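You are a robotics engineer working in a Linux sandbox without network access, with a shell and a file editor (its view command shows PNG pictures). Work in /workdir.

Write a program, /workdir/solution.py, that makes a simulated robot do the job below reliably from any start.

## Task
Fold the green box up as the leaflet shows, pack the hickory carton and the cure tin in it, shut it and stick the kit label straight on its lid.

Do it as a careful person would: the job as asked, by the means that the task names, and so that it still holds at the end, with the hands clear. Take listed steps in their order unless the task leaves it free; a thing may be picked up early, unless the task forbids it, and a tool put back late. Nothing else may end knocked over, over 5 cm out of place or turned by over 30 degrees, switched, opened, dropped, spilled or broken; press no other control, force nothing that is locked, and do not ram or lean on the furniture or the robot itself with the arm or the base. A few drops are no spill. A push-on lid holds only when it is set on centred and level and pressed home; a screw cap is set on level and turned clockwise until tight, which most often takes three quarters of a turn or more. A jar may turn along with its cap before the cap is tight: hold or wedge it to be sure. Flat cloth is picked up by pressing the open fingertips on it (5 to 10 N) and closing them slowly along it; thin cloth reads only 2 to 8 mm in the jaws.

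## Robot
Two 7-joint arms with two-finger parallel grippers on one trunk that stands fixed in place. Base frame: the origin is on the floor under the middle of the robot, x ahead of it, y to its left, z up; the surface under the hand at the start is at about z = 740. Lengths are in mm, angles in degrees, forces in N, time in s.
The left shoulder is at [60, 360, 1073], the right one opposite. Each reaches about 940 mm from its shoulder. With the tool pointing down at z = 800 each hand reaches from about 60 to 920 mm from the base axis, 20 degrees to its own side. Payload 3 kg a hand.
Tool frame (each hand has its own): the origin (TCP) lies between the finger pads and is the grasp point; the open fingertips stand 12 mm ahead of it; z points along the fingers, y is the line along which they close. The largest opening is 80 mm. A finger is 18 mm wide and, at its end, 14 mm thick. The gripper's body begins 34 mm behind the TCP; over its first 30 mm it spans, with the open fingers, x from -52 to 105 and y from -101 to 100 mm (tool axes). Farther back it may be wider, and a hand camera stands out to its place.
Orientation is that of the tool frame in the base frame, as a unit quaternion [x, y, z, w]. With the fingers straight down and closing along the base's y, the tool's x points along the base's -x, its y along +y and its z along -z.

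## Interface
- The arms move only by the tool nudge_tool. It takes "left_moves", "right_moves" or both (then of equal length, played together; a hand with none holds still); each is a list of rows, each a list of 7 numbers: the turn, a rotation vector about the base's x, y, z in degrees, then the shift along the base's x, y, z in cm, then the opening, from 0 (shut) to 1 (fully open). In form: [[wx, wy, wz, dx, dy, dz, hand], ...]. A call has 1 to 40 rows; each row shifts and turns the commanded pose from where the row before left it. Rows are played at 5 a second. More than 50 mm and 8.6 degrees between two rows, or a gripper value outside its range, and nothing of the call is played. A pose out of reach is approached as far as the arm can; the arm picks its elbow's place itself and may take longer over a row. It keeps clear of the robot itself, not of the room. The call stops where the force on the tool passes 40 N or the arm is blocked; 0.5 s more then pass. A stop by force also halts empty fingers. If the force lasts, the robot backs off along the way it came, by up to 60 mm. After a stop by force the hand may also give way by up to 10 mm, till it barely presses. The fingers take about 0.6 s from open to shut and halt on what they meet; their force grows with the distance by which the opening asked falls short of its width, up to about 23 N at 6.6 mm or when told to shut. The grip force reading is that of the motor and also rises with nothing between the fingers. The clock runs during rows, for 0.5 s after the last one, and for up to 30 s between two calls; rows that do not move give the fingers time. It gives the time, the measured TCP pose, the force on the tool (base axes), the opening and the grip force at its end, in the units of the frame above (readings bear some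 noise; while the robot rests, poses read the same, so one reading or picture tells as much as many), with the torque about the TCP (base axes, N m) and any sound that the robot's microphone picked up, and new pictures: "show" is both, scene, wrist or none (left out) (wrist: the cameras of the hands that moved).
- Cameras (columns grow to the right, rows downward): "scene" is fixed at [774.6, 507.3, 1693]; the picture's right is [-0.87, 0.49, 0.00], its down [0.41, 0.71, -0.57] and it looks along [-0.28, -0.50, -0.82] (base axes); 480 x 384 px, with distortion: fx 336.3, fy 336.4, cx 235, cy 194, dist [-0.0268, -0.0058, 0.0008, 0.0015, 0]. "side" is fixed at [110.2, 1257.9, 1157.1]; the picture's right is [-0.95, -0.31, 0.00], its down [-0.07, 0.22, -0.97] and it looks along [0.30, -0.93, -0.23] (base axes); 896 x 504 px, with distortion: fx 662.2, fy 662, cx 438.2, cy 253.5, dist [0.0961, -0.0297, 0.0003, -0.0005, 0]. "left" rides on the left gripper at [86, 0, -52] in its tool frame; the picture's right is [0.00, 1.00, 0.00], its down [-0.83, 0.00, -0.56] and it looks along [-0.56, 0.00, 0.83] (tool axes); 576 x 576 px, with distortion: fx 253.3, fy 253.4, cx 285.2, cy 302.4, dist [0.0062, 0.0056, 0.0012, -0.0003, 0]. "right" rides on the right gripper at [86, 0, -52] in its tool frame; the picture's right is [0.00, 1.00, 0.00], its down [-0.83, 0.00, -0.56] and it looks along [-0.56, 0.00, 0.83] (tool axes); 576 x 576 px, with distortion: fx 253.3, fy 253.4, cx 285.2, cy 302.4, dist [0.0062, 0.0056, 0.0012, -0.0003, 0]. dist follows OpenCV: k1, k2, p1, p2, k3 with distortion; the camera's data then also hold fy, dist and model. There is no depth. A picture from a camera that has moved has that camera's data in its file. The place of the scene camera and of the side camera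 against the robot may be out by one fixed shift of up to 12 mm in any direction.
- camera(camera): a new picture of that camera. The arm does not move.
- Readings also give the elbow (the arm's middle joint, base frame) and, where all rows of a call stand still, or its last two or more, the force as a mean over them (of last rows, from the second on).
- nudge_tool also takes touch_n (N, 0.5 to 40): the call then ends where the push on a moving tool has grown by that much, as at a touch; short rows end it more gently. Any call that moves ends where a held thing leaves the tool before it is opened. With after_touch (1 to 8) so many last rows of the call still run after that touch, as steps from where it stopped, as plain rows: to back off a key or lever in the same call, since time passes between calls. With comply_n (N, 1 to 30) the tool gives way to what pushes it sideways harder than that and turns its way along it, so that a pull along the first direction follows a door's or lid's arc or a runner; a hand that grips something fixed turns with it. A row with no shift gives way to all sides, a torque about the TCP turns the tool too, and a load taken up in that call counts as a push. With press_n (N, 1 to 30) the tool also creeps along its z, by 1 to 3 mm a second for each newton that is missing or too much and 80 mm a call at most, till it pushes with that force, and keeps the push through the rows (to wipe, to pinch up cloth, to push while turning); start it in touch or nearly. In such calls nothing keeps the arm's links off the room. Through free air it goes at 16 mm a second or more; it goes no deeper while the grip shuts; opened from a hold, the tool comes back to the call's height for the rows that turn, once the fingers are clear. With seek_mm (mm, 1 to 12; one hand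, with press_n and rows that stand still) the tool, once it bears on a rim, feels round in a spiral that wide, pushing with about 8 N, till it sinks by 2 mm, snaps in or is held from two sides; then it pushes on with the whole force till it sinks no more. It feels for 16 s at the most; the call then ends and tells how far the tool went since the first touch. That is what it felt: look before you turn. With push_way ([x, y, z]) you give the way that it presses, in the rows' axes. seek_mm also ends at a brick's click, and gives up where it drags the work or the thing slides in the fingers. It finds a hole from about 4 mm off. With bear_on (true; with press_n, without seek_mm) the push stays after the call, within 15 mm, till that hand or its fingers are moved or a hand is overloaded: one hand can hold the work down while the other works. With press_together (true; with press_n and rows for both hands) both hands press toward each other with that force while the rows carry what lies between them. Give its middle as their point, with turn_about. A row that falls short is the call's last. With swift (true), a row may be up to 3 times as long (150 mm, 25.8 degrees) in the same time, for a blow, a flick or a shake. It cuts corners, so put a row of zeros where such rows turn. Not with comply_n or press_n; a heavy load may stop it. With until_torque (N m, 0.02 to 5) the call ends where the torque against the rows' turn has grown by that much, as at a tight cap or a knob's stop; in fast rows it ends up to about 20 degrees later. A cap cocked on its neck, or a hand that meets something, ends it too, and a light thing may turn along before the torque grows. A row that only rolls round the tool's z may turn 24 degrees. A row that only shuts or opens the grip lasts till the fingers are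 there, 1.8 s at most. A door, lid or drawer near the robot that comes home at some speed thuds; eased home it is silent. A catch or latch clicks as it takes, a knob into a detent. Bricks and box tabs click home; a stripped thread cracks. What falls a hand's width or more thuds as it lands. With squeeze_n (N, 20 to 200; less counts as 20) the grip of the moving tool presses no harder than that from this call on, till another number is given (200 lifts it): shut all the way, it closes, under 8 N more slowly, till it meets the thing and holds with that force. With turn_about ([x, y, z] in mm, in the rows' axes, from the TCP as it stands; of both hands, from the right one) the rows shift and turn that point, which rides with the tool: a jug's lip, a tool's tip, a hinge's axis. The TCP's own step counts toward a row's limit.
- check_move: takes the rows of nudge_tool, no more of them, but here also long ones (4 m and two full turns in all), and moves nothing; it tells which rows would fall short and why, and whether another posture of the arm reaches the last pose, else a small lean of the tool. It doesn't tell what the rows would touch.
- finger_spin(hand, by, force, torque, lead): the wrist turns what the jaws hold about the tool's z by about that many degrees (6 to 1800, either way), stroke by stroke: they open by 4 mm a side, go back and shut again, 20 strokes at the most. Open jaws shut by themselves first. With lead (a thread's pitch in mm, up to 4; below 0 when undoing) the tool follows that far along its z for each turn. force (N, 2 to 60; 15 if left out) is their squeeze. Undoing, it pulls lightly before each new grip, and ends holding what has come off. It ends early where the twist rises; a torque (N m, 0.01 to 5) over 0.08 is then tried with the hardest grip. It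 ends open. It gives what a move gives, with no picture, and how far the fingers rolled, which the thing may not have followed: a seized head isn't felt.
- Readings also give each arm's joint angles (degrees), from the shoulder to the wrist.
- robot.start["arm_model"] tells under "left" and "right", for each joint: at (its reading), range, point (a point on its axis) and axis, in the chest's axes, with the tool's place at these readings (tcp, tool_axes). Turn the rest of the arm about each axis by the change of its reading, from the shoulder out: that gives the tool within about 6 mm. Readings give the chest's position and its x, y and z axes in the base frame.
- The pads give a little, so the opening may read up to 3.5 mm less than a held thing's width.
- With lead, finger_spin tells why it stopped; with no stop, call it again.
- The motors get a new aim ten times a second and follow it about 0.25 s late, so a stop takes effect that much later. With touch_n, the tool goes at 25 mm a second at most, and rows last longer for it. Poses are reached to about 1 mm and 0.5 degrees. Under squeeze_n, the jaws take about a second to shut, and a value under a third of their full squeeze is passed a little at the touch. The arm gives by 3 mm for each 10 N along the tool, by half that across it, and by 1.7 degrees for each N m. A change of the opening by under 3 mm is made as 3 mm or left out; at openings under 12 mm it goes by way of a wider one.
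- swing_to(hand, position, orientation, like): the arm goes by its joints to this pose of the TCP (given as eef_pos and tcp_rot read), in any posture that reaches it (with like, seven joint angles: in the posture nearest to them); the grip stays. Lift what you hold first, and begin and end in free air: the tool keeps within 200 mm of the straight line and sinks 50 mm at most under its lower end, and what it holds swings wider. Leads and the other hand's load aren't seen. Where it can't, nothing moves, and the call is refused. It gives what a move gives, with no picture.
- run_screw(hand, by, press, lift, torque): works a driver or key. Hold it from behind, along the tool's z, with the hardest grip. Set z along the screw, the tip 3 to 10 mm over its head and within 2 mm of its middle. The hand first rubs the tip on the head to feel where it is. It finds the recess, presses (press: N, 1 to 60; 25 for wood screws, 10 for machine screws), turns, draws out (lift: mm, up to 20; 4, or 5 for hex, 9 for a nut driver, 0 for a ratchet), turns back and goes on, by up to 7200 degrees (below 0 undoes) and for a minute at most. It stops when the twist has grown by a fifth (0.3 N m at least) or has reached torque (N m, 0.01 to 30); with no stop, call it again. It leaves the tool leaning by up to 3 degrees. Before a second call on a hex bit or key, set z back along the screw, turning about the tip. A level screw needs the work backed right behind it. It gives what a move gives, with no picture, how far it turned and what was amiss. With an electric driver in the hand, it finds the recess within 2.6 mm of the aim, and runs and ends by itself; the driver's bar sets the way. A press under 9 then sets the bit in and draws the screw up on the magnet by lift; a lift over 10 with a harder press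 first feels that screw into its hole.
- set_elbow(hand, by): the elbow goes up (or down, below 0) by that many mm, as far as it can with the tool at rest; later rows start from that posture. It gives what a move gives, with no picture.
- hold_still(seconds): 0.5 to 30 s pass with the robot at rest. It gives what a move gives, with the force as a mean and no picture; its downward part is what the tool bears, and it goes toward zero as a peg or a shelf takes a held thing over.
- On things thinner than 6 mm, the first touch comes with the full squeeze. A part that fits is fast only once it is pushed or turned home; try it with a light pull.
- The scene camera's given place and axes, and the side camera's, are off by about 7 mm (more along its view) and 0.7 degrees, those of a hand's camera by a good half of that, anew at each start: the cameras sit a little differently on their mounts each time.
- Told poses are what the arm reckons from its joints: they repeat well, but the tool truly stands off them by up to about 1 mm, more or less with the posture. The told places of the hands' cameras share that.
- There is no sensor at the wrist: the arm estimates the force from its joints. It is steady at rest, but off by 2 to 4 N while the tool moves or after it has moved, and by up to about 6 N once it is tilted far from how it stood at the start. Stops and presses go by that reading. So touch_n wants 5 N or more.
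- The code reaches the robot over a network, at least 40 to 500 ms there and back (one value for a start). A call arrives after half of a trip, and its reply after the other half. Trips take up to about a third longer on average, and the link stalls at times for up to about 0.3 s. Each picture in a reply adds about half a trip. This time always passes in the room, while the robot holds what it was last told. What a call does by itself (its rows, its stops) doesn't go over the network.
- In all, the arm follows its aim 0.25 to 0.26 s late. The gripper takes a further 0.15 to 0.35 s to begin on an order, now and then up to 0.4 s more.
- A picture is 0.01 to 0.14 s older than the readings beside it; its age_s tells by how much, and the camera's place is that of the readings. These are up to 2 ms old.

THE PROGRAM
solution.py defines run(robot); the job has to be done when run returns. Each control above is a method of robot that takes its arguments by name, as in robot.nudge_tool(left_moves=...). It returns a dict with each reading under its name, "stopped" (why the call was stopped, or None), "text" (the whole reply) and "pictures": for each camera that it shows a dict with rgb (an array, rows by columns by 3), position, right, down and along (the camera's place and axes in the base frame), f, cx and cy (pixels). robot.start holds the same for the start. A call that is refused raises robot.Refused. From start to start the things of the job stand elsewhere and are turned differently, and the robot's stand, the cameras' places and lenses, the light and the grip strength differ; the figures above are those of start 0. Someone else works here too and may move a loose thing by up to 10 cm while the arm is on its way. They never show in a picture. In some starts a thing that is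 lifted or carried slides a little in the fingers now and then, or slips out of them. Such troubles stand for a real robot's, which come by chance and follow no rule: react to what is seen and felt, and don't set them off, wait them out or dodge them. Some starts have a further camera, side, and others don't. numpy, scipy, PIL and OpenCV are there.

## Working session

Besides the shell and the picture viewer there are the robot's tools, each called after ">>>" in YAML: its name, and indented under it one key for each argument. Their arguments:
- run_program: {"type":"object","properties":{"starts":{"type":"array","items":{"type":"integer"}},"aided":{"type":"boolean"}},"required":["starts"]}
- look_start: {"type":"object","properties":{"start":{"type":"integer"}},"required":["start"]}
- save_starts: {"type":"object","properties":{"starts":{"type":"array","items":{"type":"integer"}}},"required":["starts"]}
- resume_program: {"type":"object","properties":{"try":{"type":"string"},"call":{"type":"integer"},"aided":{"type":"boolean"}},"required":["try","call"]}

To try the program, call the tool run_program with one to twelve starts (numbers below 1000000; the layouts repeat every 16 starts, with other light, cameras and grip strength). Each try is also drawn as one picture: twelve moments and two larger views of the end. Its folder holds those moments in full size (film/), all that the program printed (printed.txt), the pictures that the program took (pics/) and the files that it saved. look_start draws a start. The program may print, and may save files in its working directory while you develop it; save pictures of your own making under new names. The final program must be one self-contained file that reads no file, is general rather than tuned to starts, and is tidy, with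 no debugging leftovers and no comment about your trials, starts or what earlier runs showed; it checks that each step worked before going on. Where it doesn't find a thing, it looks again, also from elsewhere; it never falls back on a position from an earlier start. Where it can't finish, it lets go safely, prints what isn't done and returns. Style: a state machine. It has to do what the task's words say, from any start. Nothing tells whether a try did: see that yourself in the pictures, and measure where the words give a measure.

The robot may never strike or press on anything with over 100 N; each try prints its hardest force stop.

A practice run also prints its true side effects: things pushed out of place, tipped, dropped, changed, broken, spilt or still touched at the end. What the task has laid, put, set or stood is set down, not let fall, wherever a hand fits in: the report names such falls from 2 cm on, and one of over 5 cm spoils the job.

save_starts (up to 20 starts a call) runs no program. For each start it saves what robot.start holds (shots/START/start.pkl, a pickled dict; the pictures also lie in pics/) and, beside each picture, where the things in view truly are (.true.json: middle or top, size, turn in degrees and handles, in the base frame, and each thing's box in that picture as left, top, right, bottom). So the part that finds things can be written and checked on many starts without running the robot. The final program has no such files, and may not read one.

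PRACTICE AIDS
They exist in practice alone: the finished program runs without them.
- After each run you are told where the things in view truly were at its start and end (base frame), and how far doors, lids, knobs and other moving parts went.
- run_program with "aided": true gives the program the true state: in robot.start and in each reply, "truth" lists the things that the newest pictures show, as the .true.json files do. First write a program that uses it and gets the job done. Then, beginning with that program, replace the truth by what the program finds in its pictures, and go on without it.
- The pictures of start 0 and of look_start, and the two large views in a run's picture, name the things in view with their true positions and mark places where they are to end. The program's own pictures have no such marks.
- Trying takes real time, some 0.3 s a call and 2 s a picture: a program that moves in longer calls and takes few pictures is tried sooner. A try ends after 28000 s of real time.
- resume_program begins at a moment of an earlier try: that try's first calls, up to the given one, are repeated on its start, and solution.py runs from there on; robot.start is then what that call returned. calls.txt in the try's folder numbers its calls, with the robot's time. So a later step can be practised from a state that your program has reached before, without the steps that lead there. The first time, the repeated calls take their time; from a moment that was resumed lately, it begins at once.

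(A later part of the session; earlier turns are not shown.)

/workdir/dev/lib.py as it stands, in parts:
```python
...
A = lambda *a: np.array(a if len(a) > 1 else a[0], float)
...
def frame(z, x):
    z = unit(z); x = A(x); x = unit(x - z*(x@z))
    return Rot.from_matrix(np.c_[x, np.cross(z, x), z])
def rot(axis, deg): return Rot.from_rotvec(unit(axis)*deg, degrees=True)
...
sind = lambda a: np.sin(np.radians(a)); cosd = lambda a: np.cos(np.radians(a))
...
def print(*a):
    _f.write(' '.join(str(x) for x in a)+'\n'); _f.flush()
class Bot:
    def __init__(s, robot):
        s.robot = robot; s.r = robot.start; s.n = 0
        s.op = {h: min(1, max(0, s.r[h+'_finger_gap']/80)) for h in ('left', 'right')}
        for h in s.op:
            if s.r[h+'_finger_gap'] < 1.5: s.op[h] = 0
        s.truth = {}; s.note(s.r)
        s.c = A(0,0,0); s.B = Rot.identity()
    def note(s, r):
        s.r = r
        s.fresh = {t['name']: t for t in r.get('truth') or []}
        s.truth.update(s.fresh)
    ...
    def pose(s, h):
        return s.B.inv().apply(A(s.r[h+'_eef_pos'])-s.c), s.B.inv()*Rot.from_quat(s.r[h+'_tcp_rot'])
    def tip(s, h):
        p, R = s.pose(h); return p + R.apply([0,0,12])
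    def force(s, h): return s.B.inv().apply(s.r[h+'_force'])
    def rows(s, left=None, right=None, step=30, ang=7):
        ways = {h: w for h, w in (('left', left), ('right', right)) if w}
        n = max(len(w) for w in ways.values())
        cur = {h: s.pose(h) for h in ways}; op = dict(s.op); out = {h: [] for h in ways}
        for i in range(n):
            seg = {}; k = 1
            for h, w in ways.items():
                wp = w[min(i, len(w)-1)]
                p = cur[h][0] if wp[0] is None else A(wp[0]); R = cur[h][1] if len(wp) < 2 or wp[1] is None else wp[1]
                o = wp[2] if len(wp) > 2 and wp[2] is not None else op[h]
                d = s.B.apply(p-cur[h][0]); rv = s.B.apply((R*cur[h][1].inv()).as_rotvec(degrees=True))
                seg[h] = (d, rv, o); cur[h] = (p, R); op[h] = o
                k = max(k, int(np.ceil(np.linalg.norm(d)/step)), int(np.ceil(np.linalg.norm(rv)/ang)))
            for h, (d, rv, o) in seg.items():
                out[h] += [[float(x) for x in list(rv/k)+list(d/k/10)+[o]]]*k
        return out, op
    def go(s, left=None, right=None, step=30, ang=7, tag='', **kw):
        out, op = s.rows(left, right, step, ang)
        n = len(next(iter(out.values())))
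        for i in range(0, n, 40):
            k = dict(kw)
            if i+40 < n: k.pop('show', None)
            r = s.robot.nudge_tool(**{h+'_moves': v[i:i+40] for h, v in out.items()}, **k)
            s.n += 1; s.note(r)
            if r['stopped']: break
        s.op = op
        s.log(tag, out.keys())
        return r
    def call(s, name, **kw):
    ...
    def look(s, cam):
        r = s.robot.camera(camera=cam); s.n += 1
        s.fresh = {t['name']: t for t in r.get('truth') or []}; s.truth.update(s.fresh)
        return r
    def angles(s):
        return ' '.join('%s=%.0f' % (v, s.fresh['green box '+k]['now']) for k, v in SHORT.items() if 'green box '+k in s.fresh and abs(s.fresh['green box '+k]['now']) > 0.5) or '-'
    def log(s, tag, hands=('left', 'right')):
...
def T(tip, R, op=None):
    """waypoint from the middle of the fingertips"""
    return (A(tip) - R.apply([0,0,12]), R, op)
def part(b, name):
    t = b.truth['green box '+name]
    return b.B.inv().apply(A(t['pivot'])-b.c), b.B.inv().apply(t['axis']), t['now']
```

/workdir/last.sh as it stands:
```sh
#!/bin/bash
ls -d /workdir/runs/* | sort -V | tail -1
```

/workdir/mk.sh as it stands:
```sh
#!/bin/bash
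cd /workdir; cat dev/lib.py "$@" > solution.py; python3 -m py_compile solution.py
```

View /workdir/tmp/a.png

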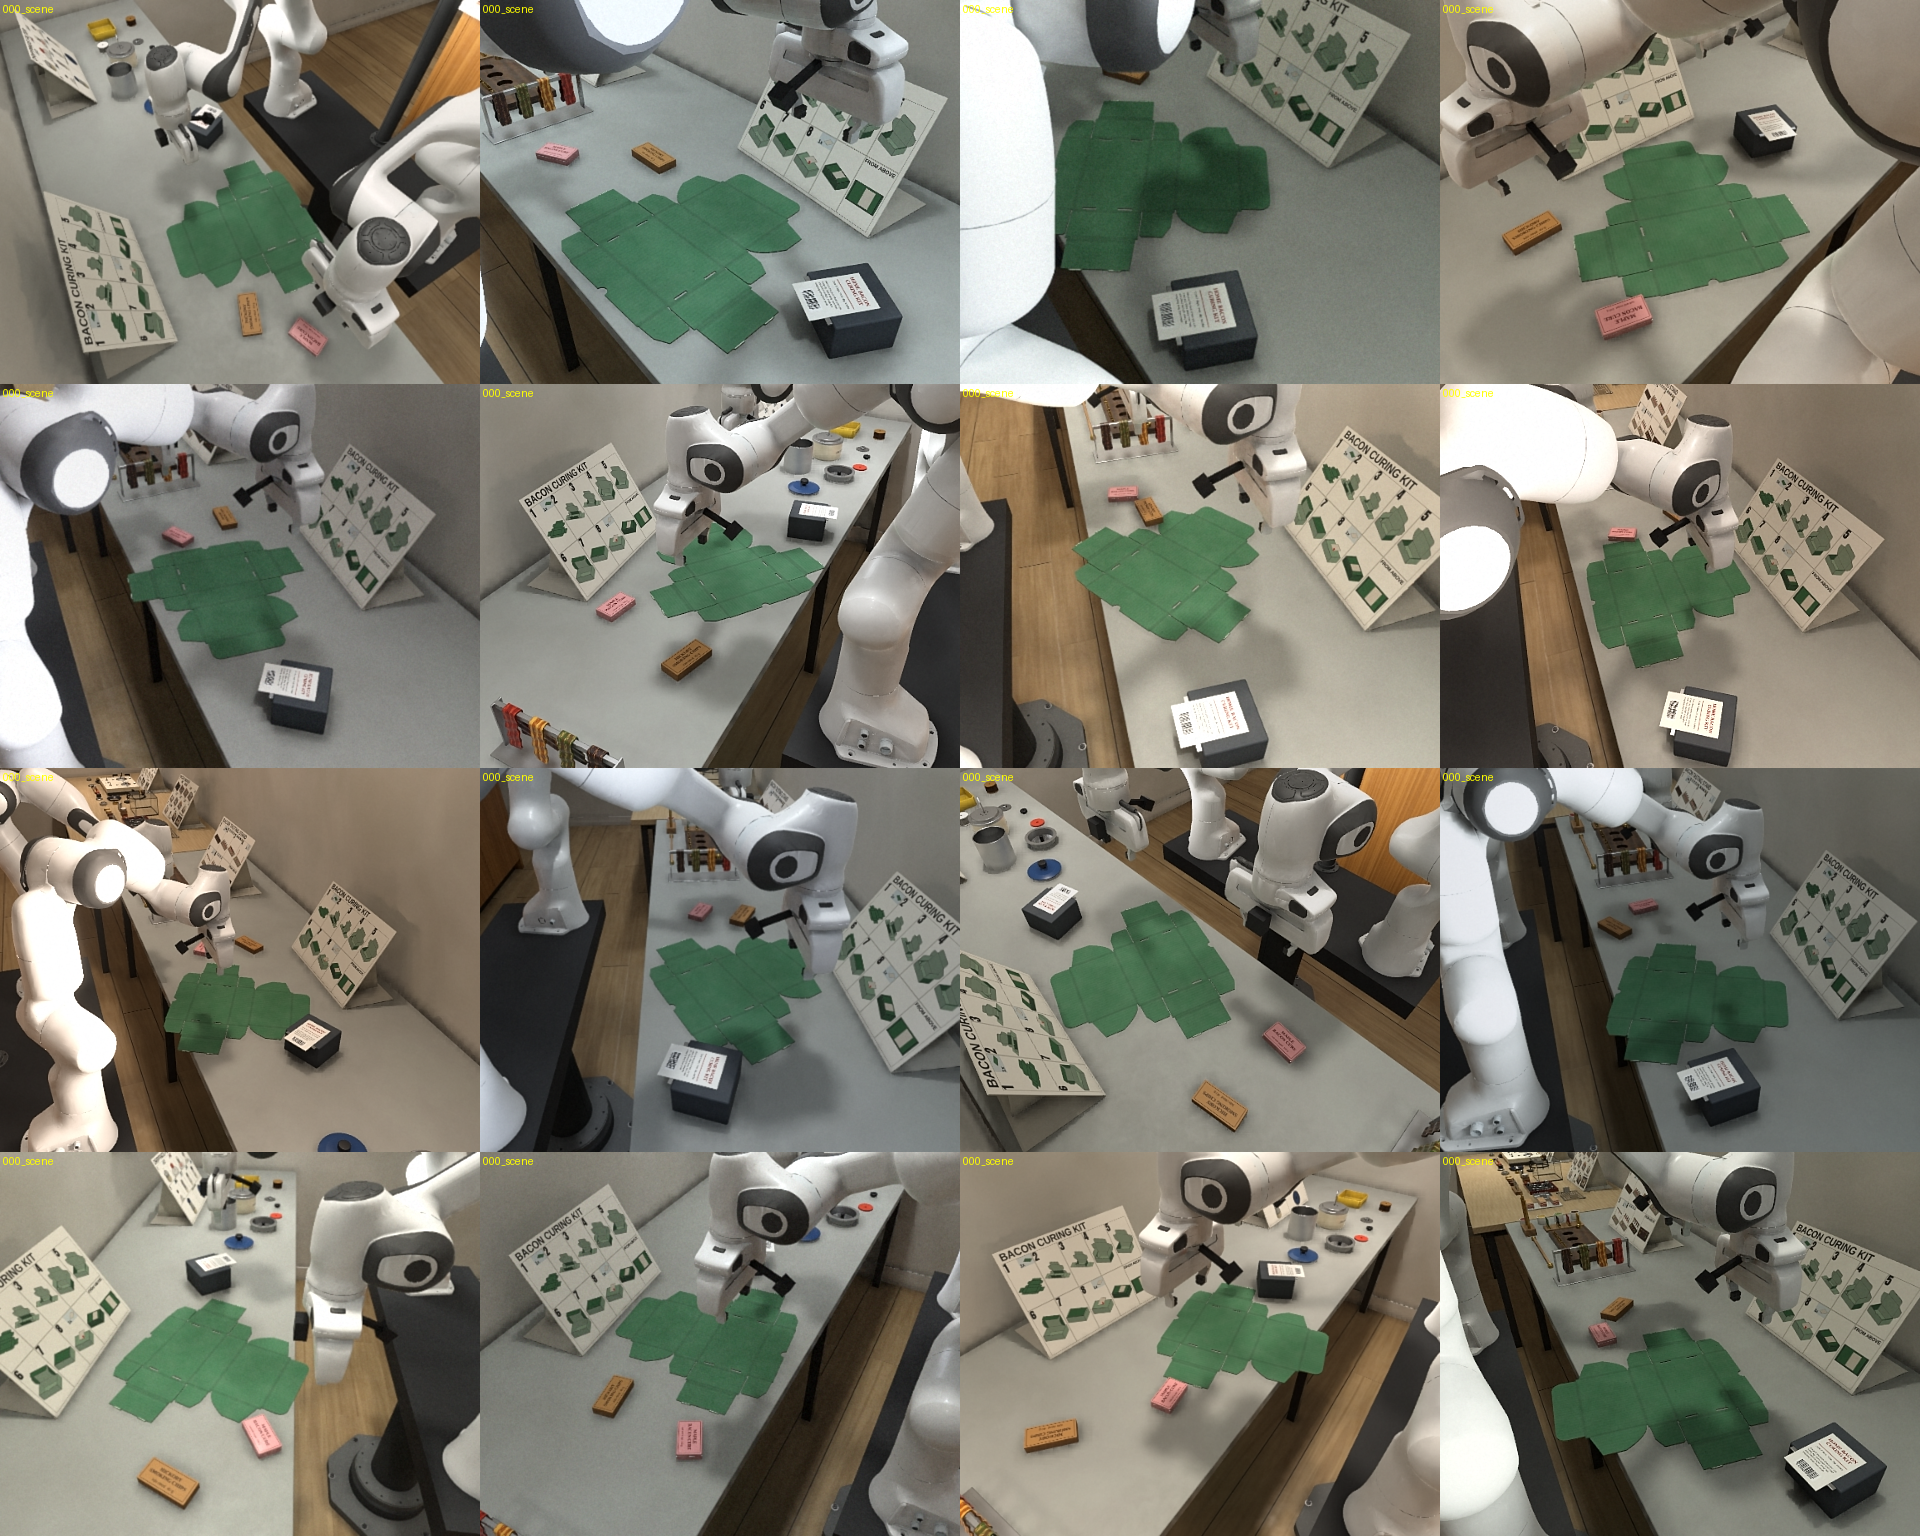

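```bash
cd /workdir; python3 - <<'E'
s=open('dev/lib.py').read()
s=s.replace("def rows(s, left=None, right=None, step=30, ang=7):","def rows(s, left=None, right=None, step=30, ang=7, loaded=()):")
s=s.replace("cur = {h: s.pose(h) for h in ways}; op","cur = {h: s.cmd[h] if h in loaded and s.cmd.get(h) else s.pose(h) for h in ways}; op")
s=s.replace("        return out, op\n","        s.end = cur\n        return out, op\n")
s=s.replace("step=30, ang=7, tag='', **kw):\n        out, op = s.rows(left, right, step, ang)","step=30, ang=7, tag='', loaded=(), **kw):\n        out, op = s.rows(left, right, step, ang, loaded)")
s=s.replace("        s.op = op\n","        s.op = op\n        for h in out: s.cmd[h] = None if r['stopped'] or 'press_n' in kw else s.end[h]\n")
s=s.replace("s.truth = {}; s.note(s.r)","s.truth = {}; s.cmd = {}; s.note(s.r)")
s=s.replace("'%s=%.0f' % (v","'%s=%.1f' % (v")
open('dev/lib.py','w').write(s)
E
cat >> dev/lib.py <<'E'
def fit_frame(b):
    """box frame from the floor's true centre and the hinge axes"""
    t = b.truth['green box']; b.c = A(t['centre'][0], t['centre'][1], 740); b.B = rot(Z, t['yaw'])
    L, Rr = b.truth.get('green box left inner wall'), b.truth.get('green box right inner wall')
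    if L and Rr and abs(L['now']) < 1 and abs(Rr['now']) < 1:
        d = A(Rr['pivot'])-A(L['pivot']); yaw = np.degrees(np.arctan2(d[1], d[0]))
        if abs((yaw-t['yaw']+180) % 360-180) < 1: b.B = rot(Z, yaw)
    print('frame', b.c, b.B.as_rotvec(degrees=True))
def hold(b, h, at, R, n=20, op=0, high=110):
    b.go(**{h: [T((at[0], at[1], 14), R, op)]}, step=45)
    b.go(**{h: [T((at[0], at[1], -5), R, op)]}, step=2, touch_n=5, tag='touch card')
    b.go(**{h: [(None,)]*5}, press_n=n, push_way=[0,0,-1], bear_on=True, tag='bear')
E
cat > dev/e8.py <<'E'
def run(robot):
    b = Bot(robot); fit_frame(b)
    U = -25
    RL = rot(X,-30)*frame(-Z, -Y); RR = frame(-Z, -Y)
    b.go(left=[T((U,25,120), RL, 0)], right=[T((U,-150,120), RR, 0)], step=45)
    hold(b, 'left', (U,25), RL, 22)
    b.go(right=[T((U,-147,8), RR, 0)], step=45)
    b.go(right=[T((U,-147,-5), RR, 0)], step=2, touch_n=5, tag='touch table')
    z0 = b.tip('right')[2]
    b.go(right=[T((U,-146,z0+0.2), RR, 0)], tag='edge')
    b.go(right=[T((U,-132,z0+0.2), RR, 0)], step=1, touch_n=6, tag='touch edge')
    v0 = b.tip('right')[1]
    print(b.r['right_joint angles'], b.r['left_joint angles'])
    P = lambda a, r: A(U, v0+65-r*cosd(a), z0+r*sind(a))
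    b.go(right=[T(P(0,60), RR, 0)], step=2.5, tag='push')
    b.go(right=[T(P(a,60.5), RR, 0) for a in (4,8,12)], loaded=['right'], tag='arc')
    b.go(right=[T(P(a,61), RR, 0) for a in (16,20,24)], loaded=['right'], tag='arc')
    b.go(right=[T(P(a,60), RR, 0) for a in (28,32,36)], loaded=['right'], tag='arc')
    b.look('side')
E
./mk.sh dev/e8.py
```

```text
(no output)
```

>>> run_program:
  starts: [13]
  aided: true

```text
start 13: the program ran to its end; ended at 22 s after 13 calls; force stops 0; side effects: ck box is still touched; picture: runs/018_start13/film.png
truly, at the start (base frame, mm): green box middle [557.0, 101.0, 741.0], turned -84.0 degrees; hickory carton middle [721.0, 413.0, 750.0], turned -80.0 degrees; green box inside top [561.0, 101.0, 743.0], turned -84.0 degrees; cure tin middle [501.0, 439.0, 750.0], turned 119.0 degrees; kit label middle [673.0, -256.0, 815.0], turned -63.0 degrees; green box right wall top middle [577.0, -75.0, 741.0], turned to 0.0 degrees (shut 90.0, open 0.0); green box right inner wall middle [581.0, -110.0, 741.0], turned to 0.0 degrees (shut 90.0, open 0.0); green box right outer wall middle [573.0, -40.0, 741.0], turned to 0.0 degrees (shut 90.0, open 0.0); green box right front ear middle [475.0, -44.0, 741.0], turned to -0.0 degrees (shut 90.0, open 0.0); green box right back ear middle [669.0, -23.0, 741.0], turned to 0.0 degrees (shut 90.0, open 0.0); label feeder middle [697.0, -245.0, 777.0], turned -63.0 degrees; green box front wall middle [459.0, 90.0, 741.0], turned to 0.0 degrees (shut 90.0, open 0.0); green box back wall middle [656.0, 111.0, 741.0], turned to -0.0 degrees (shut 90.0, open 0.0); green box left inner wall middle [534.0, 311.0, 741.0], turned to 0.0 degrees (shut 90.0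, open 0.0); green box right lid wing middle [767.0, 2.0, 741.0], turned to 0.0 degrees (shut 90.0, open 0.0); green box left wall top middle [538.0, 276.0, 741.0], turned to 0.0 degrees (shut 90.0, open 0.0)
truly, at the end (base frame, mm): green box middle [558.0, 100.0, 741.0], turned -84.0 degrees; hickory carton middle [721.0, 413.0, 750.0], turned -80.0 degrees; green box inside top [562.0, 101.0, 743.0], turned -84.0 degrees; cure tin middle [501.0, 439.0, 750.0], turned 119.0 degrees; kit label middle [673.0, -256.0, 815.0], turned -63.0 degrees; green box front wall middle [460.0, 89.0, 742.0], turned to 0.3 degrees (shut 90.0, open 0.0); green box back wall middle [657.0, 111.0, 741.0], turned to 0.0 degrees (shut 90.0, open 0.0); green box left outer wall middle [543.0, 240.0, 741.0], turned to 0.0 degrees (shut 90.0, open 0.0); green box left front ear middle [446.0, 224.0, 742.0], turned to 0.0 degrees (shut 90.0, open 0.0); green box left back ear middle [640.0, 245.0, 742.0], turned to 0.0 degrees (shut 90.0, open 0.0); green box left wall top middle [539.0, 276.0, 742.0], turned to -0.0 degrees (shut 90.0, open 0.0); green box lid middle [753.0, 122.0, 741.0], turned to -0.0 degrees (shut 90.0, open 0.0); green box right front ear middle [476.0, -45.0, 742.0], turned to 0.0 degrees (shut 90.0, open 0.0); green box right outer wall middle [574.0, -40.0, 742.0], turned to 0.0 degrees (shut 90.0, open 0.0); green box right back ear middle [670.0, -23.0, 741.0], turned to 0.0 degrees (shut 90.0, open 0.0); green box left inner wall middle [535.0, 311.0, 742.0], turned to -0.0 degrees (shut 90.0, open 0.0)
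truly, parts that move: green box right wall top turns from 90 (shut) to 0 (open) degrees: 0 at the start, 0 to 0 on the way, 0 at the end; green box right inner wall turns from 90 (shut) to 0 (open) degrees: 0 at the start, 0 to 0 on the way, 0 at the end; green box right outer wall turns from 90 (shut) to 0 (open) degrees: 0 at the start, 0 to 0 on the way, 0 at the end; green box right front ear turns from 90 (shut) to 0 (open) degrees: -0 at the start, -0 to -0 on the way, 0 at the end; green box right back ear turns from 90 (shut) to 0 (open) degrees: 0 at the start, 0 to 0 on the way, 0 at the end; green box front wall turns from 90 (shut) to 0 (open) degrees: 0 at the start, 0 to 0.3 on the way, 0.3 at the end; green box back wall turns from 90 (shut) to 0 (open) degrees: -0 at the start, -0 to -0 on the way, 0 at the end; green box left inner wall turns from 90 (shut) to 0 (open) degrees: 0 at the start, 0 to 0 on the way, -0 at the end
```

```bash
cd /workdir; R=$(./last.sh); cat $R/log.txt | cut -c1-250
```

```text
frame [557.0 101.0 740.0] [-0.0 -0.0 -83.8]
#1  t=3 | l tip[-24.8 25.9 120.7] F[0.2 -0.6 -0.1] M[109 -11 -109] g0.0/16 | r tip[-24.5 -150.4 119.6] F[-1.0 -0.6 -0.7] M[180 -100 -9] g0.0/12 ## - box [0.0 0.0 1.0] yaw -84 tilt 0
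#2  t=5 | l tip[-25.3 24.9 13.9] F[1.3 -0.1 2.3] M[339 254 -69] g0.0/16 ## - box [0.0 0.0 1.0] yaw -84 tilt 0
#3 touch card t=7 | l tip[-25.1 25.1 7.5] F[1.4 0.9 3.4] M[280 80 0] g0.0/17 TOUCH ## - box [0.1 1.0 1.0] yaw -84 tilt 0
#4 bear t=9 | l tip[-25.1 25.1 7.2] F[-2.2 -5.9 21.5] M[186 140 9] g0.0/16 ## - box [1.1 0.9 1.0] yaw -84 tilt 0
#5  t=10 | r tip[-24.7 -146.6 8.0] F[-1.2 0.5 -0.2] M[18 -102 -9] g0.0/12 ## - box [1.1 0.9 1.0] yaw -84 tilt 0
#6 touch table t=12 | r tip[-24.7 -147.3 0.6] F[-2.1 0.3 -0.1] M[-3 -120 129] g0.0/12 TOUCH ## - box [1.1 0.9 1.0] yaw -84 tilt 0
#7 edge t=13 | r tip[-25.6 -145.7 0.6] F[-1.1 0.5 -0.8] M[-62 -113 159] g0.0/12 ## - box [1.1 0.9 1.0] yaw -84 tilt 0
#8 touch edge t=15 | r tip[-25.5 -144.1 0.7] F[-0.8 -0.4 -0.7] M[15 -41 89] g0.0/11 TOUCH ## - box [1.1 0.9 1.0] yaw -84 tilt 0
[44.2, 38.5, 8.2, 116.3, -10.7, 25.9, 54.0] [12.0, 47.1, 9.0, 95.4, 7.0, 65.2, 21.7]
#9 push t=16 | r tip[-24.3 -139.4 0.5] F[-0.3 -0.2 0.5] M[-101 -9 69] g0.0/12 ## - box [1.1 0.9 1.0] yaw -84 tilt 0
#10 arc t=18 | r tip[-24.5 -138.6 13.1] F[-1.3 0.5 -0.4] M[-78 -71 29] g0.0/12 ## - box [1.1 0.9 1.0] yaw -84 tilt 0
#11 arc t=19 | r tip[-25.1 -135.1 25.5] F[-0.4 0.0 -0.9] M[26 -33 19] g0.0/12 ## - box [1.1 0.9 1.0] yaw -84 tilt 0
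#12 arc t=21 | r tip[-25.2 -127.6 35.9] F[-1.9 -0.5 -0.7] M[108 -293 119] g0.0/11 ## - box [1.1 0.9 1.0] yaw -84 tilt 0
```

```bash
cd /workdir; cat > dev/e9.py <<'E'
def run(robot):
    b = Bot(robot); b.c = A(557,101,740); b.B = rot(Z,-83.8)
    U = -25
    RR = frame(-Z, -Y)
    z0 = 0.8; v0 = -139.7
    P = lambda a, r: A(U, v0+65-r*cosd(a), z0+r*sind(a))
    b.go(right=[T(P(0,66), RR, 0)], step=2.5, tag='near')
    b.go(right=[T(P(0,63), RR, 0)]+[(None,)]*2, step=2.5, tag='push', loaded=['right'])
    b.go(right=[T(P(0,60), RR, 0)]+[(None,)]*2, step=2.5, tag='push', loaded=['right'])
    b.go(right=[T(P(0,57), RR, 0)]+[(None,)]*2, step=2.5, tag='push', loaded=['right'])
    b.go(right=[T(P(a,57), RR, 0) for a in (2,4)], loaded=['right'], tag='arc')
    b.go(right=[T(P(a,57), RR, 0) for a in (8,12)], loaded=['right'], tag='arc')
    b.go(right=[T(P(a,58), RR, 0) for a in (16,20,24)], loaded=['right'], tag='arc')
    b.go(right=[T(P(a,58), RR, 0) for a in (28,32,36)], loaded=['right'], tag='arc')
    b.look('side')
E
./mk.sh dev/e9.py; cat runs/018_start13/calls.txt | cut -c1-100
```

```text
1 2.9 s nudge_tool
2 4.6 s nudge_tool
3 6.7 s nudge_tool
4 8.6 s nudge_tool
5 10.1 s nudge_tool
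6 12.3 s nudge_tool
7 13.4 s nudge_tool
8 15.0 s nudge_tool
9 16.3 s nudge_tool
10 17.9 s nudge_tool
11 19.4 s nudge_tool
12 20.9 s nudge_tool
13 21.4 s camera
```

>>> resume_program:
  try: "018_start13"
  call: 7
  aided: true

```text
start 13: the program ran to its end; ended at 27 s after 9 calls; force stops 0; side effects: ck box is still touched; picture: runs/019_start13/film.png
truly, at the start (base frame, mm): green box middle [557.0, 101.0, 741.0], turned -84.0 degrees; hickory carton middle [721.0, 413.0, 750.0], turned -80.0 degrees; green box inside top [561.0, 101.0, 743.0], turned -84.0 degrees; cure tin middle [501.0, 439.0, 750.0], turned 119.0 degrees; kit label middle [673.0, -256.0, 815.0], turned -63.0 degrees; green box right wall top middle [577.0, -75.0, 741.0], turned to 0.0 degrees (shut 90.0, open 0.0); green box right inner wall middle [581.0, -110.0, 741.0], turned to 0.0 degrees (shut 90.0, open 0.0); green box right outer wall middle [573.0, -40.0, 741.0], turned to 0.0 degrees (shut 90.0, open 0.0); green box right front ear middle [475.0, -44.0, 741.0], turned to -0.0 degrees (shut 90.0, open 0.0); green box right back ear middle [669.0, -23.0, 741.0], turned to 0.0 degrees (shut 90.0, open 0.0); label feeder middle [697.0, -245.0, 777.0], turned -63.0 degrees; green box front wall middle [459.0, 90.0, 741.0], turned to 0.0 degrees (shut 90.0, open 0.0); green box back wall middle [656.0, 111.0, 741.0], turned to -0.0 degrees (shut 90.0, open 0.0); green box left inner wall middle [534.0, 311.0, 741.0], turned to 0.0 degrees (shut 90.0, open 0.0); green box right lid wing middle [767.0, 2.0, 741.0], turned to 0.0 degrees (shut 90.0, open 0.0); green box left wall top middle [538.0, 276.0, 741.0], turned to 0.0 degrees (shut 90.0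, open 0.0)
truly, at the end (base frame, mm): green box middle [562.0, 101.0, 741.0], turned -84.0 degrees; hickory carton middle [721.0, 413.0, 750.0], turned -80.0 degrees; green box inside top [566.0, 101.0, 743.0], turned -84.0 degrees; cure tin middle [501.0, 439.0, 750.0], turned 119.0 degrees; kit label middle [673.0, -256.0, 815.0], turned -63.0 degrees; green box front wall middle [464.0, 90.0, 742.0], turned to 0.9 degrees (shut 90.0, open 0.0); green box back wall middle [661.0, 111.0, 741.0], turned to 0.0 degrees (shut 90.0, open 0.0); green box left outer wall middle [547.0, 241.0, 742.0], turned to 0.0 degrees (shut 90.0, open 0.0); green box left front ear middle [451.0, 224.0, 742.0], turned to 0.0 degrees (shut 90.0, open 0.0); green box left back ear middle [645.0, 245.0, 742.0], turned to 0.0 degrees (shut 90.0, open 0.0); green box left wall top middle [543.0, 276.0, 742.0], turned to 0.0 degrees (shut 90.0, open 0.0); green box right front ear middle [479.0, -44.0, 742.0], turned to 0.0 degrees (shut 90.0, open 0.0); green box lid middle [757.0, 121.0, 741.0], turned to -0.0 degrees (shut 90.0, open 0.0); green box right outer wall middle [577.0, -40.0, 742.0], turned to 0.0 degrees (shut 90.0, open 0.0); green box right back ear middle [673.0, -23.0, 742.0], turned to 0.0 degrees (shut 90.0, open 0.0); green box left inner wall middle [540.0, 312.0, 742.0], turned to -0.0 degrees (shut 90.0, open 0.0)
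truly, parts that move: green box right wall top turns from 90 (shut) to 0 (open) degrees: 0 at the start, 0 to 0 on the way, 0 at the end; green box right inner wall turns from 90 (shut) to 0 (open) degrees: 0 at the start, 0 to 0 on the way, 0 at the end; green box right outer wall turns from 90 (shut) to 0 (open) degrees: 0 at the start, 0 to 0 on the way, 0 at the end; green box right front ear turns from 90 (shut) to 0 (open) degrees: -0 at the start, -0 to -0 on the way, 0 at the end; green box right back ear turns from 90 (shut) to 0 (open) degrees: 0 at the start, 0 to 0 on the way, 0 at the end; green box front wall turns from 90 (shut) to 0 (open) degrees: 0 at the start, 0 to 2.5 on the way, 0.9 at the end; green box back wall turns from 90 (shut) to 0 (open) degrees: -0 at the start, -0 to -0 on the way, 0 at the end; green box left inner wall turns from 90 (shut) to 0 (open) degrees: 0 at the start, 0 to 0 on the way, -0 at the end
```

```bash
cd /workdir; R=$(./last.sh); cat $R/log.txt | cut -c1-250
```

```text
#1 near t=15 | r tip[-24.6 -140.3 0.9] F[-1.0 -0.6 -0.6] M[-1 -200 0] g0.0/12 ## - box [1.1 0.9 1.0] yaw -84 tilt 0
#2 push t=16 | r tip[-24.5 -138.6 0.4] F[0.0 -3.6 -0.1] M[29 -3 49] g0.0/12 ## - box [1.2 1.9 1.0] yaw -84 tilt 0
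#3 push t=18 | r tip[-25.4 -137.1 0.3] F[-2.4 -7.1 0.6] M[0 -100 89] g0.0/12 ## - box [1.3 2.9 1.0] yaw -84 tilt 0
#4 push t=20 | r tip[-25.5 -135.5 0.4] F[-1.5 -10.3 1.8] M[-9 -89 79] g0.0/12 ## - box [0.5 5.0 1.0] yaw -84 tilt 0
#5 arc t=21 | r tip[-25.2 -135.3 2.9] F[-1.2 -8.3 -2.2] M[-169 -82 29] g0.0/12 ## F=2.5 box [0.5 5.0 1.0] yaw -84 tilt 0
#6 arc t=23 | r tip[-24.8 -129.7 11.8] F[-1.6 0.1 0.0] M[22 -163 59] g0.0/12 ## F=0.9 box [0.5 5.0 1.0] yaw -84 tilt 0
#7 arc t=24 | r tip[-24.9 -127.3 24.6] F[-1.6 -0.5 0.0] M[86 -39 19] g0.0/12 ## F=0.9 box [0.5 5.0 1.0] yaw -84 tilt 0
#8 arc t=26 | r tip[-25.0 -121.4 34.9] F[-1.1 0.7 -1.8] M[-29 -87 49] g0.0/12 ## F=0.9 box [0.5 5.0 1.0] yaw -84 tilt 0
```

```bash
cd /workdir; cat > dev/e10.py <<'E'
def run(robot):
    b = Bot(robot); fit_frame(b)
    R0 = frame(-Z, -Y)
    for name, R, op, zt in (('flat', R0, 0, 0), ('xedge', rot(X,-8)*R0, 0, 1.3), ('outer', rot(Y,8)*R0, 0, 2), ('flat open', R0, 0.5, 0)):
        at = A(290,-60,0)
        b.go(right=[T(at+40*Z, R, op), T(at+8*Z, R, op)], step=45)
        b.go(right=[T(at-5*Z, R, op)], step=2, touch_n=5, tag=name)
        b.go(right=[(None,)]*5, press_n=20, push_way=[0,0,-1], tag='press')
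        for d in (20, -40, 40):
            p, _ = b.pose('right')
            b.go(right=[(p+A(0,d,0),)], step=4, press_n=20, push_way=[0,0,-1], tag='drag')
    b.go(right=[T(at+60*Z, R, 0)])
    RR = rot(Y,30)*frame(-Z, -X); RL = frame(-Z, -X)
    b.go(left=[T((-262,0,120), RL, 0)], right=[T((40,0,120), RR, 0)], step=45)
    hold(b, 'right', (40,0), RR, 22)
    b.go(left=[T((-262,0,8), RL, 0)], step=45)
    b.go(left=[T((-262,0,-5), RL, 0)], step=2, touch_n=5, tag='touch table')
    z0 = b.tip('left')[2]
    pv, ax, now = part(b, 'left inner wall'); print(pv)
    u0 = pv[0]-64.4-9
    P = lambda a, r: A(u0+136-r*cosd(a), 0, z0+r*sind(a))
    b.go(left=[T(P(0,139), RL, 0)], tag='edge')
    b.go(left=[T(P(0,134), RL, 0), T(P(0,129), RL, 0), (None,)]+[T(P(a,128), RL, 0) for a in (2,5,9,14,20)], tag='lift')
    b.go(left=[T(P(a,128), RL, 0) for a in (25,30,35,40)], loaded=['left'], tag='lift')
    b.look('side')
E
./mk.sh dev/e10.py
```

```text
(no output)
```

>>> run_program:
  starts: [13]
  aided: true

```text
start 13: the program ran to its end; ended at 72 s after 35 calls; force stops 8, the hardest at 47 N; side effects: ck box is still touched; picture: runs/020_start13/film.png
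truly, at the start (base frame, mm): green box middle [557.0, 101.0, 741.0], turned -84.0 degrees; hickory carton middle [721.0, 413.0, 750.0], turned -80.0 degrees; green box inside top [561.0, 101.0, 743.0], turned -84.0 degrees; cure tin middle [501.0, 439.0, 750.0], turned 119.0 degrees; kit label middle [673.0, -256.0, 815.0], turned -63.0 degrees; green box right wall top middle [577.0, -75.0, 741.0], turned to 0.0 degrees (shut 90.0, open 0.0); green box right inner wall middle [581.0, -110.0, 741.0], turned to 0.0 degrees (shut 90.0, open 0.0); green box right outer wall middle [573.0, -40.0, 741.0], turned to 0.0 degrees (shut 90.0, open 0.0); green box right front ear middle [475.0, -44.0, 741.0], turned to -0.0 degrees (shut 90.0, open 0.0); green box right back ear middle [669.0, -23.0, 741.0], turned to 0.0 degrees (shut 90.0, open 0.0); label feeder middle [697.0, -245.0, 777.0], turned -63.0 degrees; green box front wall middle [459.0, 90.0, 741.0], turned to 0.0 degrees (shut 90.0, open 0.0); green box back wall middle [656.0, 111.0, 741.0], turned to -0.0 degrees (shut 90.0, open 0.0); green box left inner wall middle [534.0, 311.0, 741.0], turned to 0.0 degrees (shut 90.0, open 0.0); green box right lid wing middle [767.0, 2.0, 741.0], turned to 0.0 degrees (shut 90.0, open 0.0); green box left wall top middle [538.0, 276.0, 741.0], turned to 0.0 degrees (shut 90.0, open 0.0)
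truly, at the end (base frame, mm): green box middle [558.0, 99.0, 741.0], turned -84.0 degrees; hickory carton middle [721.0, 413.0, 750.0], turned -80.0 degrees; green box inside top [562.0, 100.0, 743.0], turned -84.0 degrees; cure tin middle [501.0, 439.0, 750.0], turned 119.0 degrees; kit label middle [673.0, -256.0, 815.0], turned -63.0 degrees; green box left inner wall middle [535.0, 310.0, 743.0], turned to 1.2 degrees (shut 90.0, open 0.0); green box right outer wall middle [574.0, -41.0, 741.0], turned to 0.0 degrees (shut 90.0, open 0.0); green box left wall top middle [539.0, 275.0, 742.0], turned to 1.1 degrees (shut 90.0, open 0.0); green box back wall middle [657.0, 110.0, 741.0], turned to 0.0 degrees (shut 90.0, open 0.0); green box front wall middle [460.0, 88.0, 742.0], turned to 0.0 degrees (shut 90.0, open 0.0); green box left outer wall middle [543.0, 239.0, 742.0], turned to 0.3 degrees (shut 90.0, open 0.0); green box right wall top middle [578.0, -77.0, 742.0], turned to -0.0 degrees (shut 90.0, open 0.0); green box right back ear middle [670.0, -24.0, 742.0], turned to 0.0 degrees (shut 90.0, open 0.0); green box right front ear middle [476.0, -46.0, 742.0], turned to 0.0 degrees (shut 90.0, open 0.0); green box left front ear middle [446.0, 222.0, 742.0], turned to 0.0 degrees (shut 90.0, open 0.0); green box left back ear middle [640.0, 244.0, 742.0], turned to 0.0 degrees (shut 90.0, open 0.0)
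truly, parts that move: green box right wall top turns from 90 (shut) to 0 (open) degrees: 0 at the start, 0 to 0 on the way, -0 at the end; green box right inner wall turns from 90 (shut) to 0 (open) degrees: 0 at the start, 0 to 0 on the way, -0 at the end; green box right outer wall turns from 90 (shut) to 0 (open) degrees: 0 at the start, 0 to 0 on the way, 0 at the end; green box right front ear turns from 90 (shut) to 0 (open) degrees: -0 at the start, -0 to -0 on the way, 0 at the end; green box right back ear turns from 90 (shut) to 0 (open) degrees: 0 at the start, 0 to 0 on the way, 0 at the end; green box front wall turns from 90 (shut) to 0 (open) degrees: 0 at the start, 0 to 0 on the way, 0 at the end; green box back wall turns from 90 (shut) to 0 (open) degrees: -0 at the start, -0 to -0 on the way, 0 at the end; green box left inner wall turns from 90 (shut) to 0 (open) degrees: 0 at the start, 0 to 1.2 on the way, 1.2 at the end
```

```bash
cd /workdir; R=$(./last.sh); cat $R/log.txt | cut -c1-220
```

```text
frame [557.0 101.0 740.0] [-0.0 -0.0 -83.8]
#1  t=2 | r tip[290.5 -60.3 7.7] F[-1.4 -0.9 -0.7] M[31 -83 39] g0.0/16 ## - box [0.0 0.0 1.0] yaw -84 tilt 0
#2 flat t=4 | r tip[289.9 -60.0 0.3] F[-2.3 0.2 0.2] M[42 -256 19] g0.0/16 TOUCH ## - box [0.0 0.0 1.0] yaw -84 tilt 0
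#3 press t=6 | r tip[290.0 -59.9 0.3] F[-0.1 -6.8 19.7] M[-65 -324 29] g0.0/16 ## - box [0.0 0.0 1.0] yaw -84 tilt 0
#4 drag t=8 | r tip[287.4 -56.6 0.1] F[-3.4 1.7 -0.6] M[-88 -352 169] g1.2/0 STOP: stopped in row 3 (right hand): the force on the tool passed its limit at 40 N (the readings are from after the stop); the commanded pose 
#5 drag t=11 | r tip[288.7 -87.3 0.6] F[0.2 15.8 19.4] M[-68 -163 159] g0.2/0 ## - box [0.0 0.0 1.0] yaw -84 tilt 0
#6 drag t=13 | r tip[289.1 -84.3 0.3] F[-1.5 -3.6 4.4] M[186 -131 119] g0.0/0 STOP: stopped in row 6 (right hand): the force on the tool passed its limit at 41 N (the readings are from after the stop); the commanded pose
#7  t=15 | r tip[289.4 -60.0 7.7] F[-1.3 0.0 -1.0] M[-46 -145 39] g0.0/0 ## - box [0.0 0.0 1.0] yaw -84 tilt 0
#8 xedge t=17 | r tip[289.5 -60.6 1.4] F[-1.1 -0.7 -0.5] M[-14 -38 29] g0.0/0 TOUCH ## - box [0.0 0.0 1.0] yaw -84 tilt 0
#9 press t=19 | r tip[289.4 -60.6 1.4] F[1.0 -9.6 20.5] M[24 -52 19] g0.0/0 ## - box [0.0 0.0 1.0] yaw -84 tilt 0
#10 drag t=21 | r tip[289.4 -59.2 1.6] F[-1.1 -0.3 1.8] M[-17 -68 49] g0.0/0 STOP: stopped in row 3 (right hand): the force on the tool passed its limit at 40 N (the readings are from after the stop); the commanded pose 
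#11 drag t=24 | r tip[288.5 -87.8 1.3] F[0.5 15.0 18.3] M[165 -138 79] g0.4/1 ## - box [0.0 0.0 1.0] yaw -84 tilt 0
#12 drag t=26 | r tip[288.3 -86.7 1.5] F[-2.1 -2.9 4.2] M[79 -99 59] g0.0/0 STOP: stopped in row 6 (right hand): the force on the tool passed its limit at 40 N (the readings are from after the stop); the commanded pose i
#13  t=27 | r tip[290.4 -60.0 7.8] F[-1.8 -1.7 -0.1] M[187 -121 29] g0.0/0 ## - box [0.0 0.0 1.0] yaw -84 tilt 0
#14 outer t=29 | r tip[290.1 -60.1 2.2] F[-0.6 -0.7 -0.3] M[-84 -41 79] g0.0/0 TOUCH ## - box [0.0 0.0 1.0] yaw -84 tilt 0
#15 press t=31 | r tip[290.4 -60.0 2.1] F[0.5 -9.0 22.0] M[-165 -414 9] g0.0/0 ## - box [0.0 0.0 1.0] yaw -84 tilt 0
#16 drag t=33 | r tip[290.9 -52.7 2.2] F[-1.3 -1.1 3.5] M[184 -241 -89] g0.0/0 STOP: stopped in row 4 (right hand): the force on the tool passed its limit at 41 N (the readings are from after the stop); the commanded pos
#17 drag t=36 | r tip[290.6 -80.7 2.1] F[0.2 20.0 20.9] M[157 -399 319] g0.0/0 ## - box [0.0 0.0 1.0] yaw -84 tilt 0
#18 drag t=38 | r tip[290.6 -73.2 2.2] F[-0.9 -2.2 3.7] M[89 -190 29] g0.0/0 STOP: stopped in row 7 (right hand): the force on the tool passed its limit at 40 N (the readings are from after the stop); the commanded pose 
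#19  t=39 | r tip[289.9 -59.2 7.7] F[-0.0 0.7 0.0] M[-57 26 29] g40.0/0 ## - box [0.0 0.0 1.0] yaw -84 tilt 0
#20 flat open t=41 | r tip[289.5 -59.9 0.4] F[-2.2 -0.4 -0.3] M[106 -132 79] g40.0/0 TOUCH ## - box [0.0 0.0 1.0] yaw -84 tilt 0
#21 press t=43 | r tip[289.1 -59.8 0.3] F[1.6 -7.7 19.1] M[2 19 129] g39.8/0 ## - box [0.0 0.0 1.0] yaw -84 tilt 0
#22 drag t=45 | r tip[289.2 -57.5 0.4] F[-1.4 -1.6 2.6] M[7 -20 19] g40.0/0 STOP: stopped in row 3 (right hand): the force on the tool passed its limit at 40 N (the readings are from after the stop); the commanded pose i
#23 drag t=48 | r tip[288.5 -87.2 0.4] F[-0.8 13.9 22.4] M[-98 392 -159] g40.0/0 ## - box [0.0 0.0 1.0] yaw -84 tilt 0
#24 drag t=50 | r tip[288.8 -84.7 0.3] F[-2.3 -1.8 4.2] M[-2 -210 -39] g40.0/0 STOP: stopped in row 6 (right hand): the force on the tool passed its limit at 47 N (the readings are from after the stop); the commanded pos
#25  t=52 | r tip[290.4 -59.1 59.6] F[-2.2 -0.1 0.7] M[-72 -293 49] g0.0/17 ## - box [0.0 0.0 1.0] yaw -84 tilt 0
#26  t=56 | l tip[-262.5 -0.6 120.4] F[1.1 -1.3 1.0] M[314 207 -109] g0.0/16 | r tip[39.7 -0.5 120.4] F[-2.3 -2.4 1.6] M[243 -438 -129] g0.0/16 ## - box [0.0 0.0 1.0] yaw -84 tilt 0
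#27  t=57 | r tip[40.1 0.8 14.4] F[-0.7 -1.9 -0.3] M[240 -197 -89] g0.0/16 ## - box [0.0 0.0 1.0] yaw -84 tilt 0
#28 touch card t=59 | r tip[40.4 1.0 7.7] F[-1.5 -2.9 0.6] M[284 -342 -89] g0.0/16 TOUCH ## - box [0.0 0.0 1.0] yaw -84 tilt 0
#29 bear t=61 | r tip[40.1 1.3 7.3] F[-0.0 -7.8 22.2] M[109 -384 -29] g0.0/16 ## - box [0.1 1.0 1.0] yaw -84 tilt 0
#30  t=63 | l tip[-261.8 -0.2 7.9] F[1.3 -1.3 0.5] M[399 157 -9] g0.0/16 ## - box [0.1 1.0 1.0] yaw -84 tilt 0
#31 touch table t=65 | l tip[-262.1 0.1 0.3] F[1.0 -0.5 0.4] M[317 237 -109] g0.0/16 TOUCH ## - box [0.1 1.0 1.0] yaw -84 tilt 0
[-180.0 0.5 1.0]
#32 edge t=67 | l tip[-255.9 0.0 0.2] F[0.7 -2.7 2.6] M[142 195 -129] g0.0/17 ## - box [0.1 1.0 1.0] yaw -84 tilt 0
#33 lift t=70 | l tip[-238.2 0.2 42.8] F[-0.0 -1.1 -1.0] M[395 -63 49] g0.0/16 ## LT=1.1 LI=1.2 box [2.1 0.8 1.0] yaw -84 tilt 0
#34 lift t=71 | l tip[-216.2 0.1 81.2] F[-0.8 -0.8 -0.9] M[162 -78 29] g0.0/16 ## LT=1.1 LI=1.2 box [2.1 0.8 1.0] yaw -84 tilt 0
```

```bash
cd /workdir; cat > dev/e11.py <<'E'
def ang(b, n): 
    t = b.fresh.get('green box '+n); return t['now'] if t else np.nan
def run(robot):
    b = Bot(robot); b.c = A(557,101,740); b.B = rot(Z,-83.8)
    RL = frame(-Z, -X)
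    z0 = 0.6; u0 = -180-64.4-9
    P = lambda h, r: A(u0+136-np.sqrt(r*r-h*h), 0, z0+h)
    b.go(left=[T(P(0,139), RL, 0)], tag='edge')
    for r in (136, 134, 132, 130):
        b.go(left=[T(P(0,r), RL, 0)], tag='push', loaded=['left'])
    for h in (1,2,3,4,5,6,7,8,10,12,14,17,20):
        b.go(left=[T(P(h,130), RL, 0)], loaded=['left'], tag='lift')
        a = np.cumsum([ang(b,'left outer wall'), ang(b,'left wall top'), ang(b,'left inner wall')])
        print('   edge h %.1f' % (sind(a)@A(65,6.8,64.4)), b.fresh.get('green box left inner wall',{}).get('handles'))
    b.look('side')
E
./mk.sh dev/e11.py
```

```text
(no output)
```

>>> resume_program:
  try: "020_start13"
  call: 31
  aided: true

```text
start 13: the program ran to its end; ended at 87 s after 19 calls; force stops 8, the hardest at 47 N; side effects: ck box is still touched; picture: runs/021_start13/film.png
truly, at the start (base frame, mm): green box middle [557.0, 101.0, 741.0], turned -84.0 degrees; hickory carton middle [721.0, 413.0, 750.0], turned -80.0 degrees; green box inside top [561.0, 101.0, 743.0], turned -84.0 degrees; cure tin middle [501.0, 439.0, 750.0], turned 119.0 degrees; kit label middle [673.0, -256.0, 815.0], turned -63.0 degrees; green box right wall top middle [577.0, -75.0, 741.0], turned to 0.0 degrees (shut 90.0, open 0.0); green box right inner wall middle [581.0, -110.0, 741.0], turned to 0.0 degrees (shut 90.0, open 0.0); green box right outer wall middle [573.0, -40.0, 741.0], turned to 0.0 degrees (shut 90.0, open 0.0); green box right front ear middle [475.0, -44.0, 741.0], turned to -0.0 degrees (shut 90.0, open 0.0); green box right back ear middle [669.0, -23.0, 741.0], turned to 0.0 degrees (shut 90.0, open 0.0); label feeder middle [697.0, -245.0, 777.0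], turned -63.0 degrees; green box front wall middle [459.0, 90.0, 741.0], turned to 0.0 degrees (shut 90.0, open 0.0); green box back wall middle [656.0, 111.0, 741.0], turned to -0.0 degrees (shut 90.0, open 0.0); green box left inner wall middle [534.0, 311.0, 741.0], turned to 0.0 degrees (shut 90.0, open 0.0); green box right lid wing middle [767.0, 2.0, 741.0], turned to 0.0 degrees (shut 90.0, open 0.0); green box left wall top middle [538.0, 276.0, 741.0], turned to 0.0 degrees (shut 90.0, open 0.0)
truly, at the end (base frame, mm): green box middle [558.0, 101.0, 741.0], turned -84.0 degrees; hickory carton middle [721.0, 413.0, 750.0], turned -80.0 degrees; green box inside top [562.0, 101.0, 743.0], turned -84.0 degrees; cure tin middle [501.0, 439.0, 750.0], turned 119.0 degrees; kit label middle [673.0, -256.0, 815.0], turned -63.0 degrees; green box left inner wall middle [534.0, 311.0, 743.0], turned to 0.5 degrees (shut 90.0, open 0.0); green box left wall top middle [538.0, 276.0, 742.0], turned to 0.8 degrees (shut 90.0, open 0.0); green box right outer wall middle [573.0, -40.0, 741.0], turned to 0.0 degrees (shut 90.0, open 0.0); green box back wall middle [656.0, 112.0, 741.0], turned to 0.0 degrees (shut 90.0, open 0.0); green box left outer wall middle [542.0, 241.0, 742.0], turned to 0.5 degrees (shut 90.0, open 0.0); green box front wall middle [460.0, 90.0, 742.0], turned to 0.0 degrees (shut 90.0, open 0.0); green box right wall top middle [577.0, -75.0, 742.0], turned to -0.0 degrees (shut 90.0, open 0.0); green box right back ear middle [670.0, -23.0, 741.0], turned to 0.0 degrees (shut 90.0, open 0.0); green box right front ear middle [476.0, -44.0, 742.0], turned to 0.0 degrees (shut 90.0, open 0.0); green box left front ear middle [446.0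, 224.0, 742.0], turned to -0.0 degrees (shut 90.0, open 0.0); green box left back ear middle [640.0, 245.0, 742.0], turned to 0.0 degrees (shut 90.0, open 0.0)
truly, parts that move: green box right wall top turns from 90 (shut) to 0 (open) degrees: 0 at the start, 0 to 0 on the way, -0 at the end; green box right inner wall turns from 90 (shut) to 0 (open) degrees: 0 at the start, 0 to 0 on the way, -0 at the end; green box right outer wall turns from 90 (shut) to 0 (open) degrees: 0 at the start, 0 to 0 on the way, 0 at the end; green box right front ear turns from 90 (shut) to 0 (open) degrees: -0 at the start, -0 to -0 on the way, 0 at the end; green box right back ear turns from 90 (shut) to 0 (open) degrees: 0 at the start, 0 to 0 on the way, 0 at the end; green box front wall turns from 90 (shut) to 0 (open) degrees: 0 at the start, 0 to 0 on the way, 0 at the end; green box back wall turns from 90 (shut) to 0 (open) degrees: -0 at the start, -0 to -0 on the way, 0 at the end; green box left inner wall turns from 90 (shut) to 0 (open) degrees: 0 at the start, 0 to 0.5 on the way, 0.5 at the end
```

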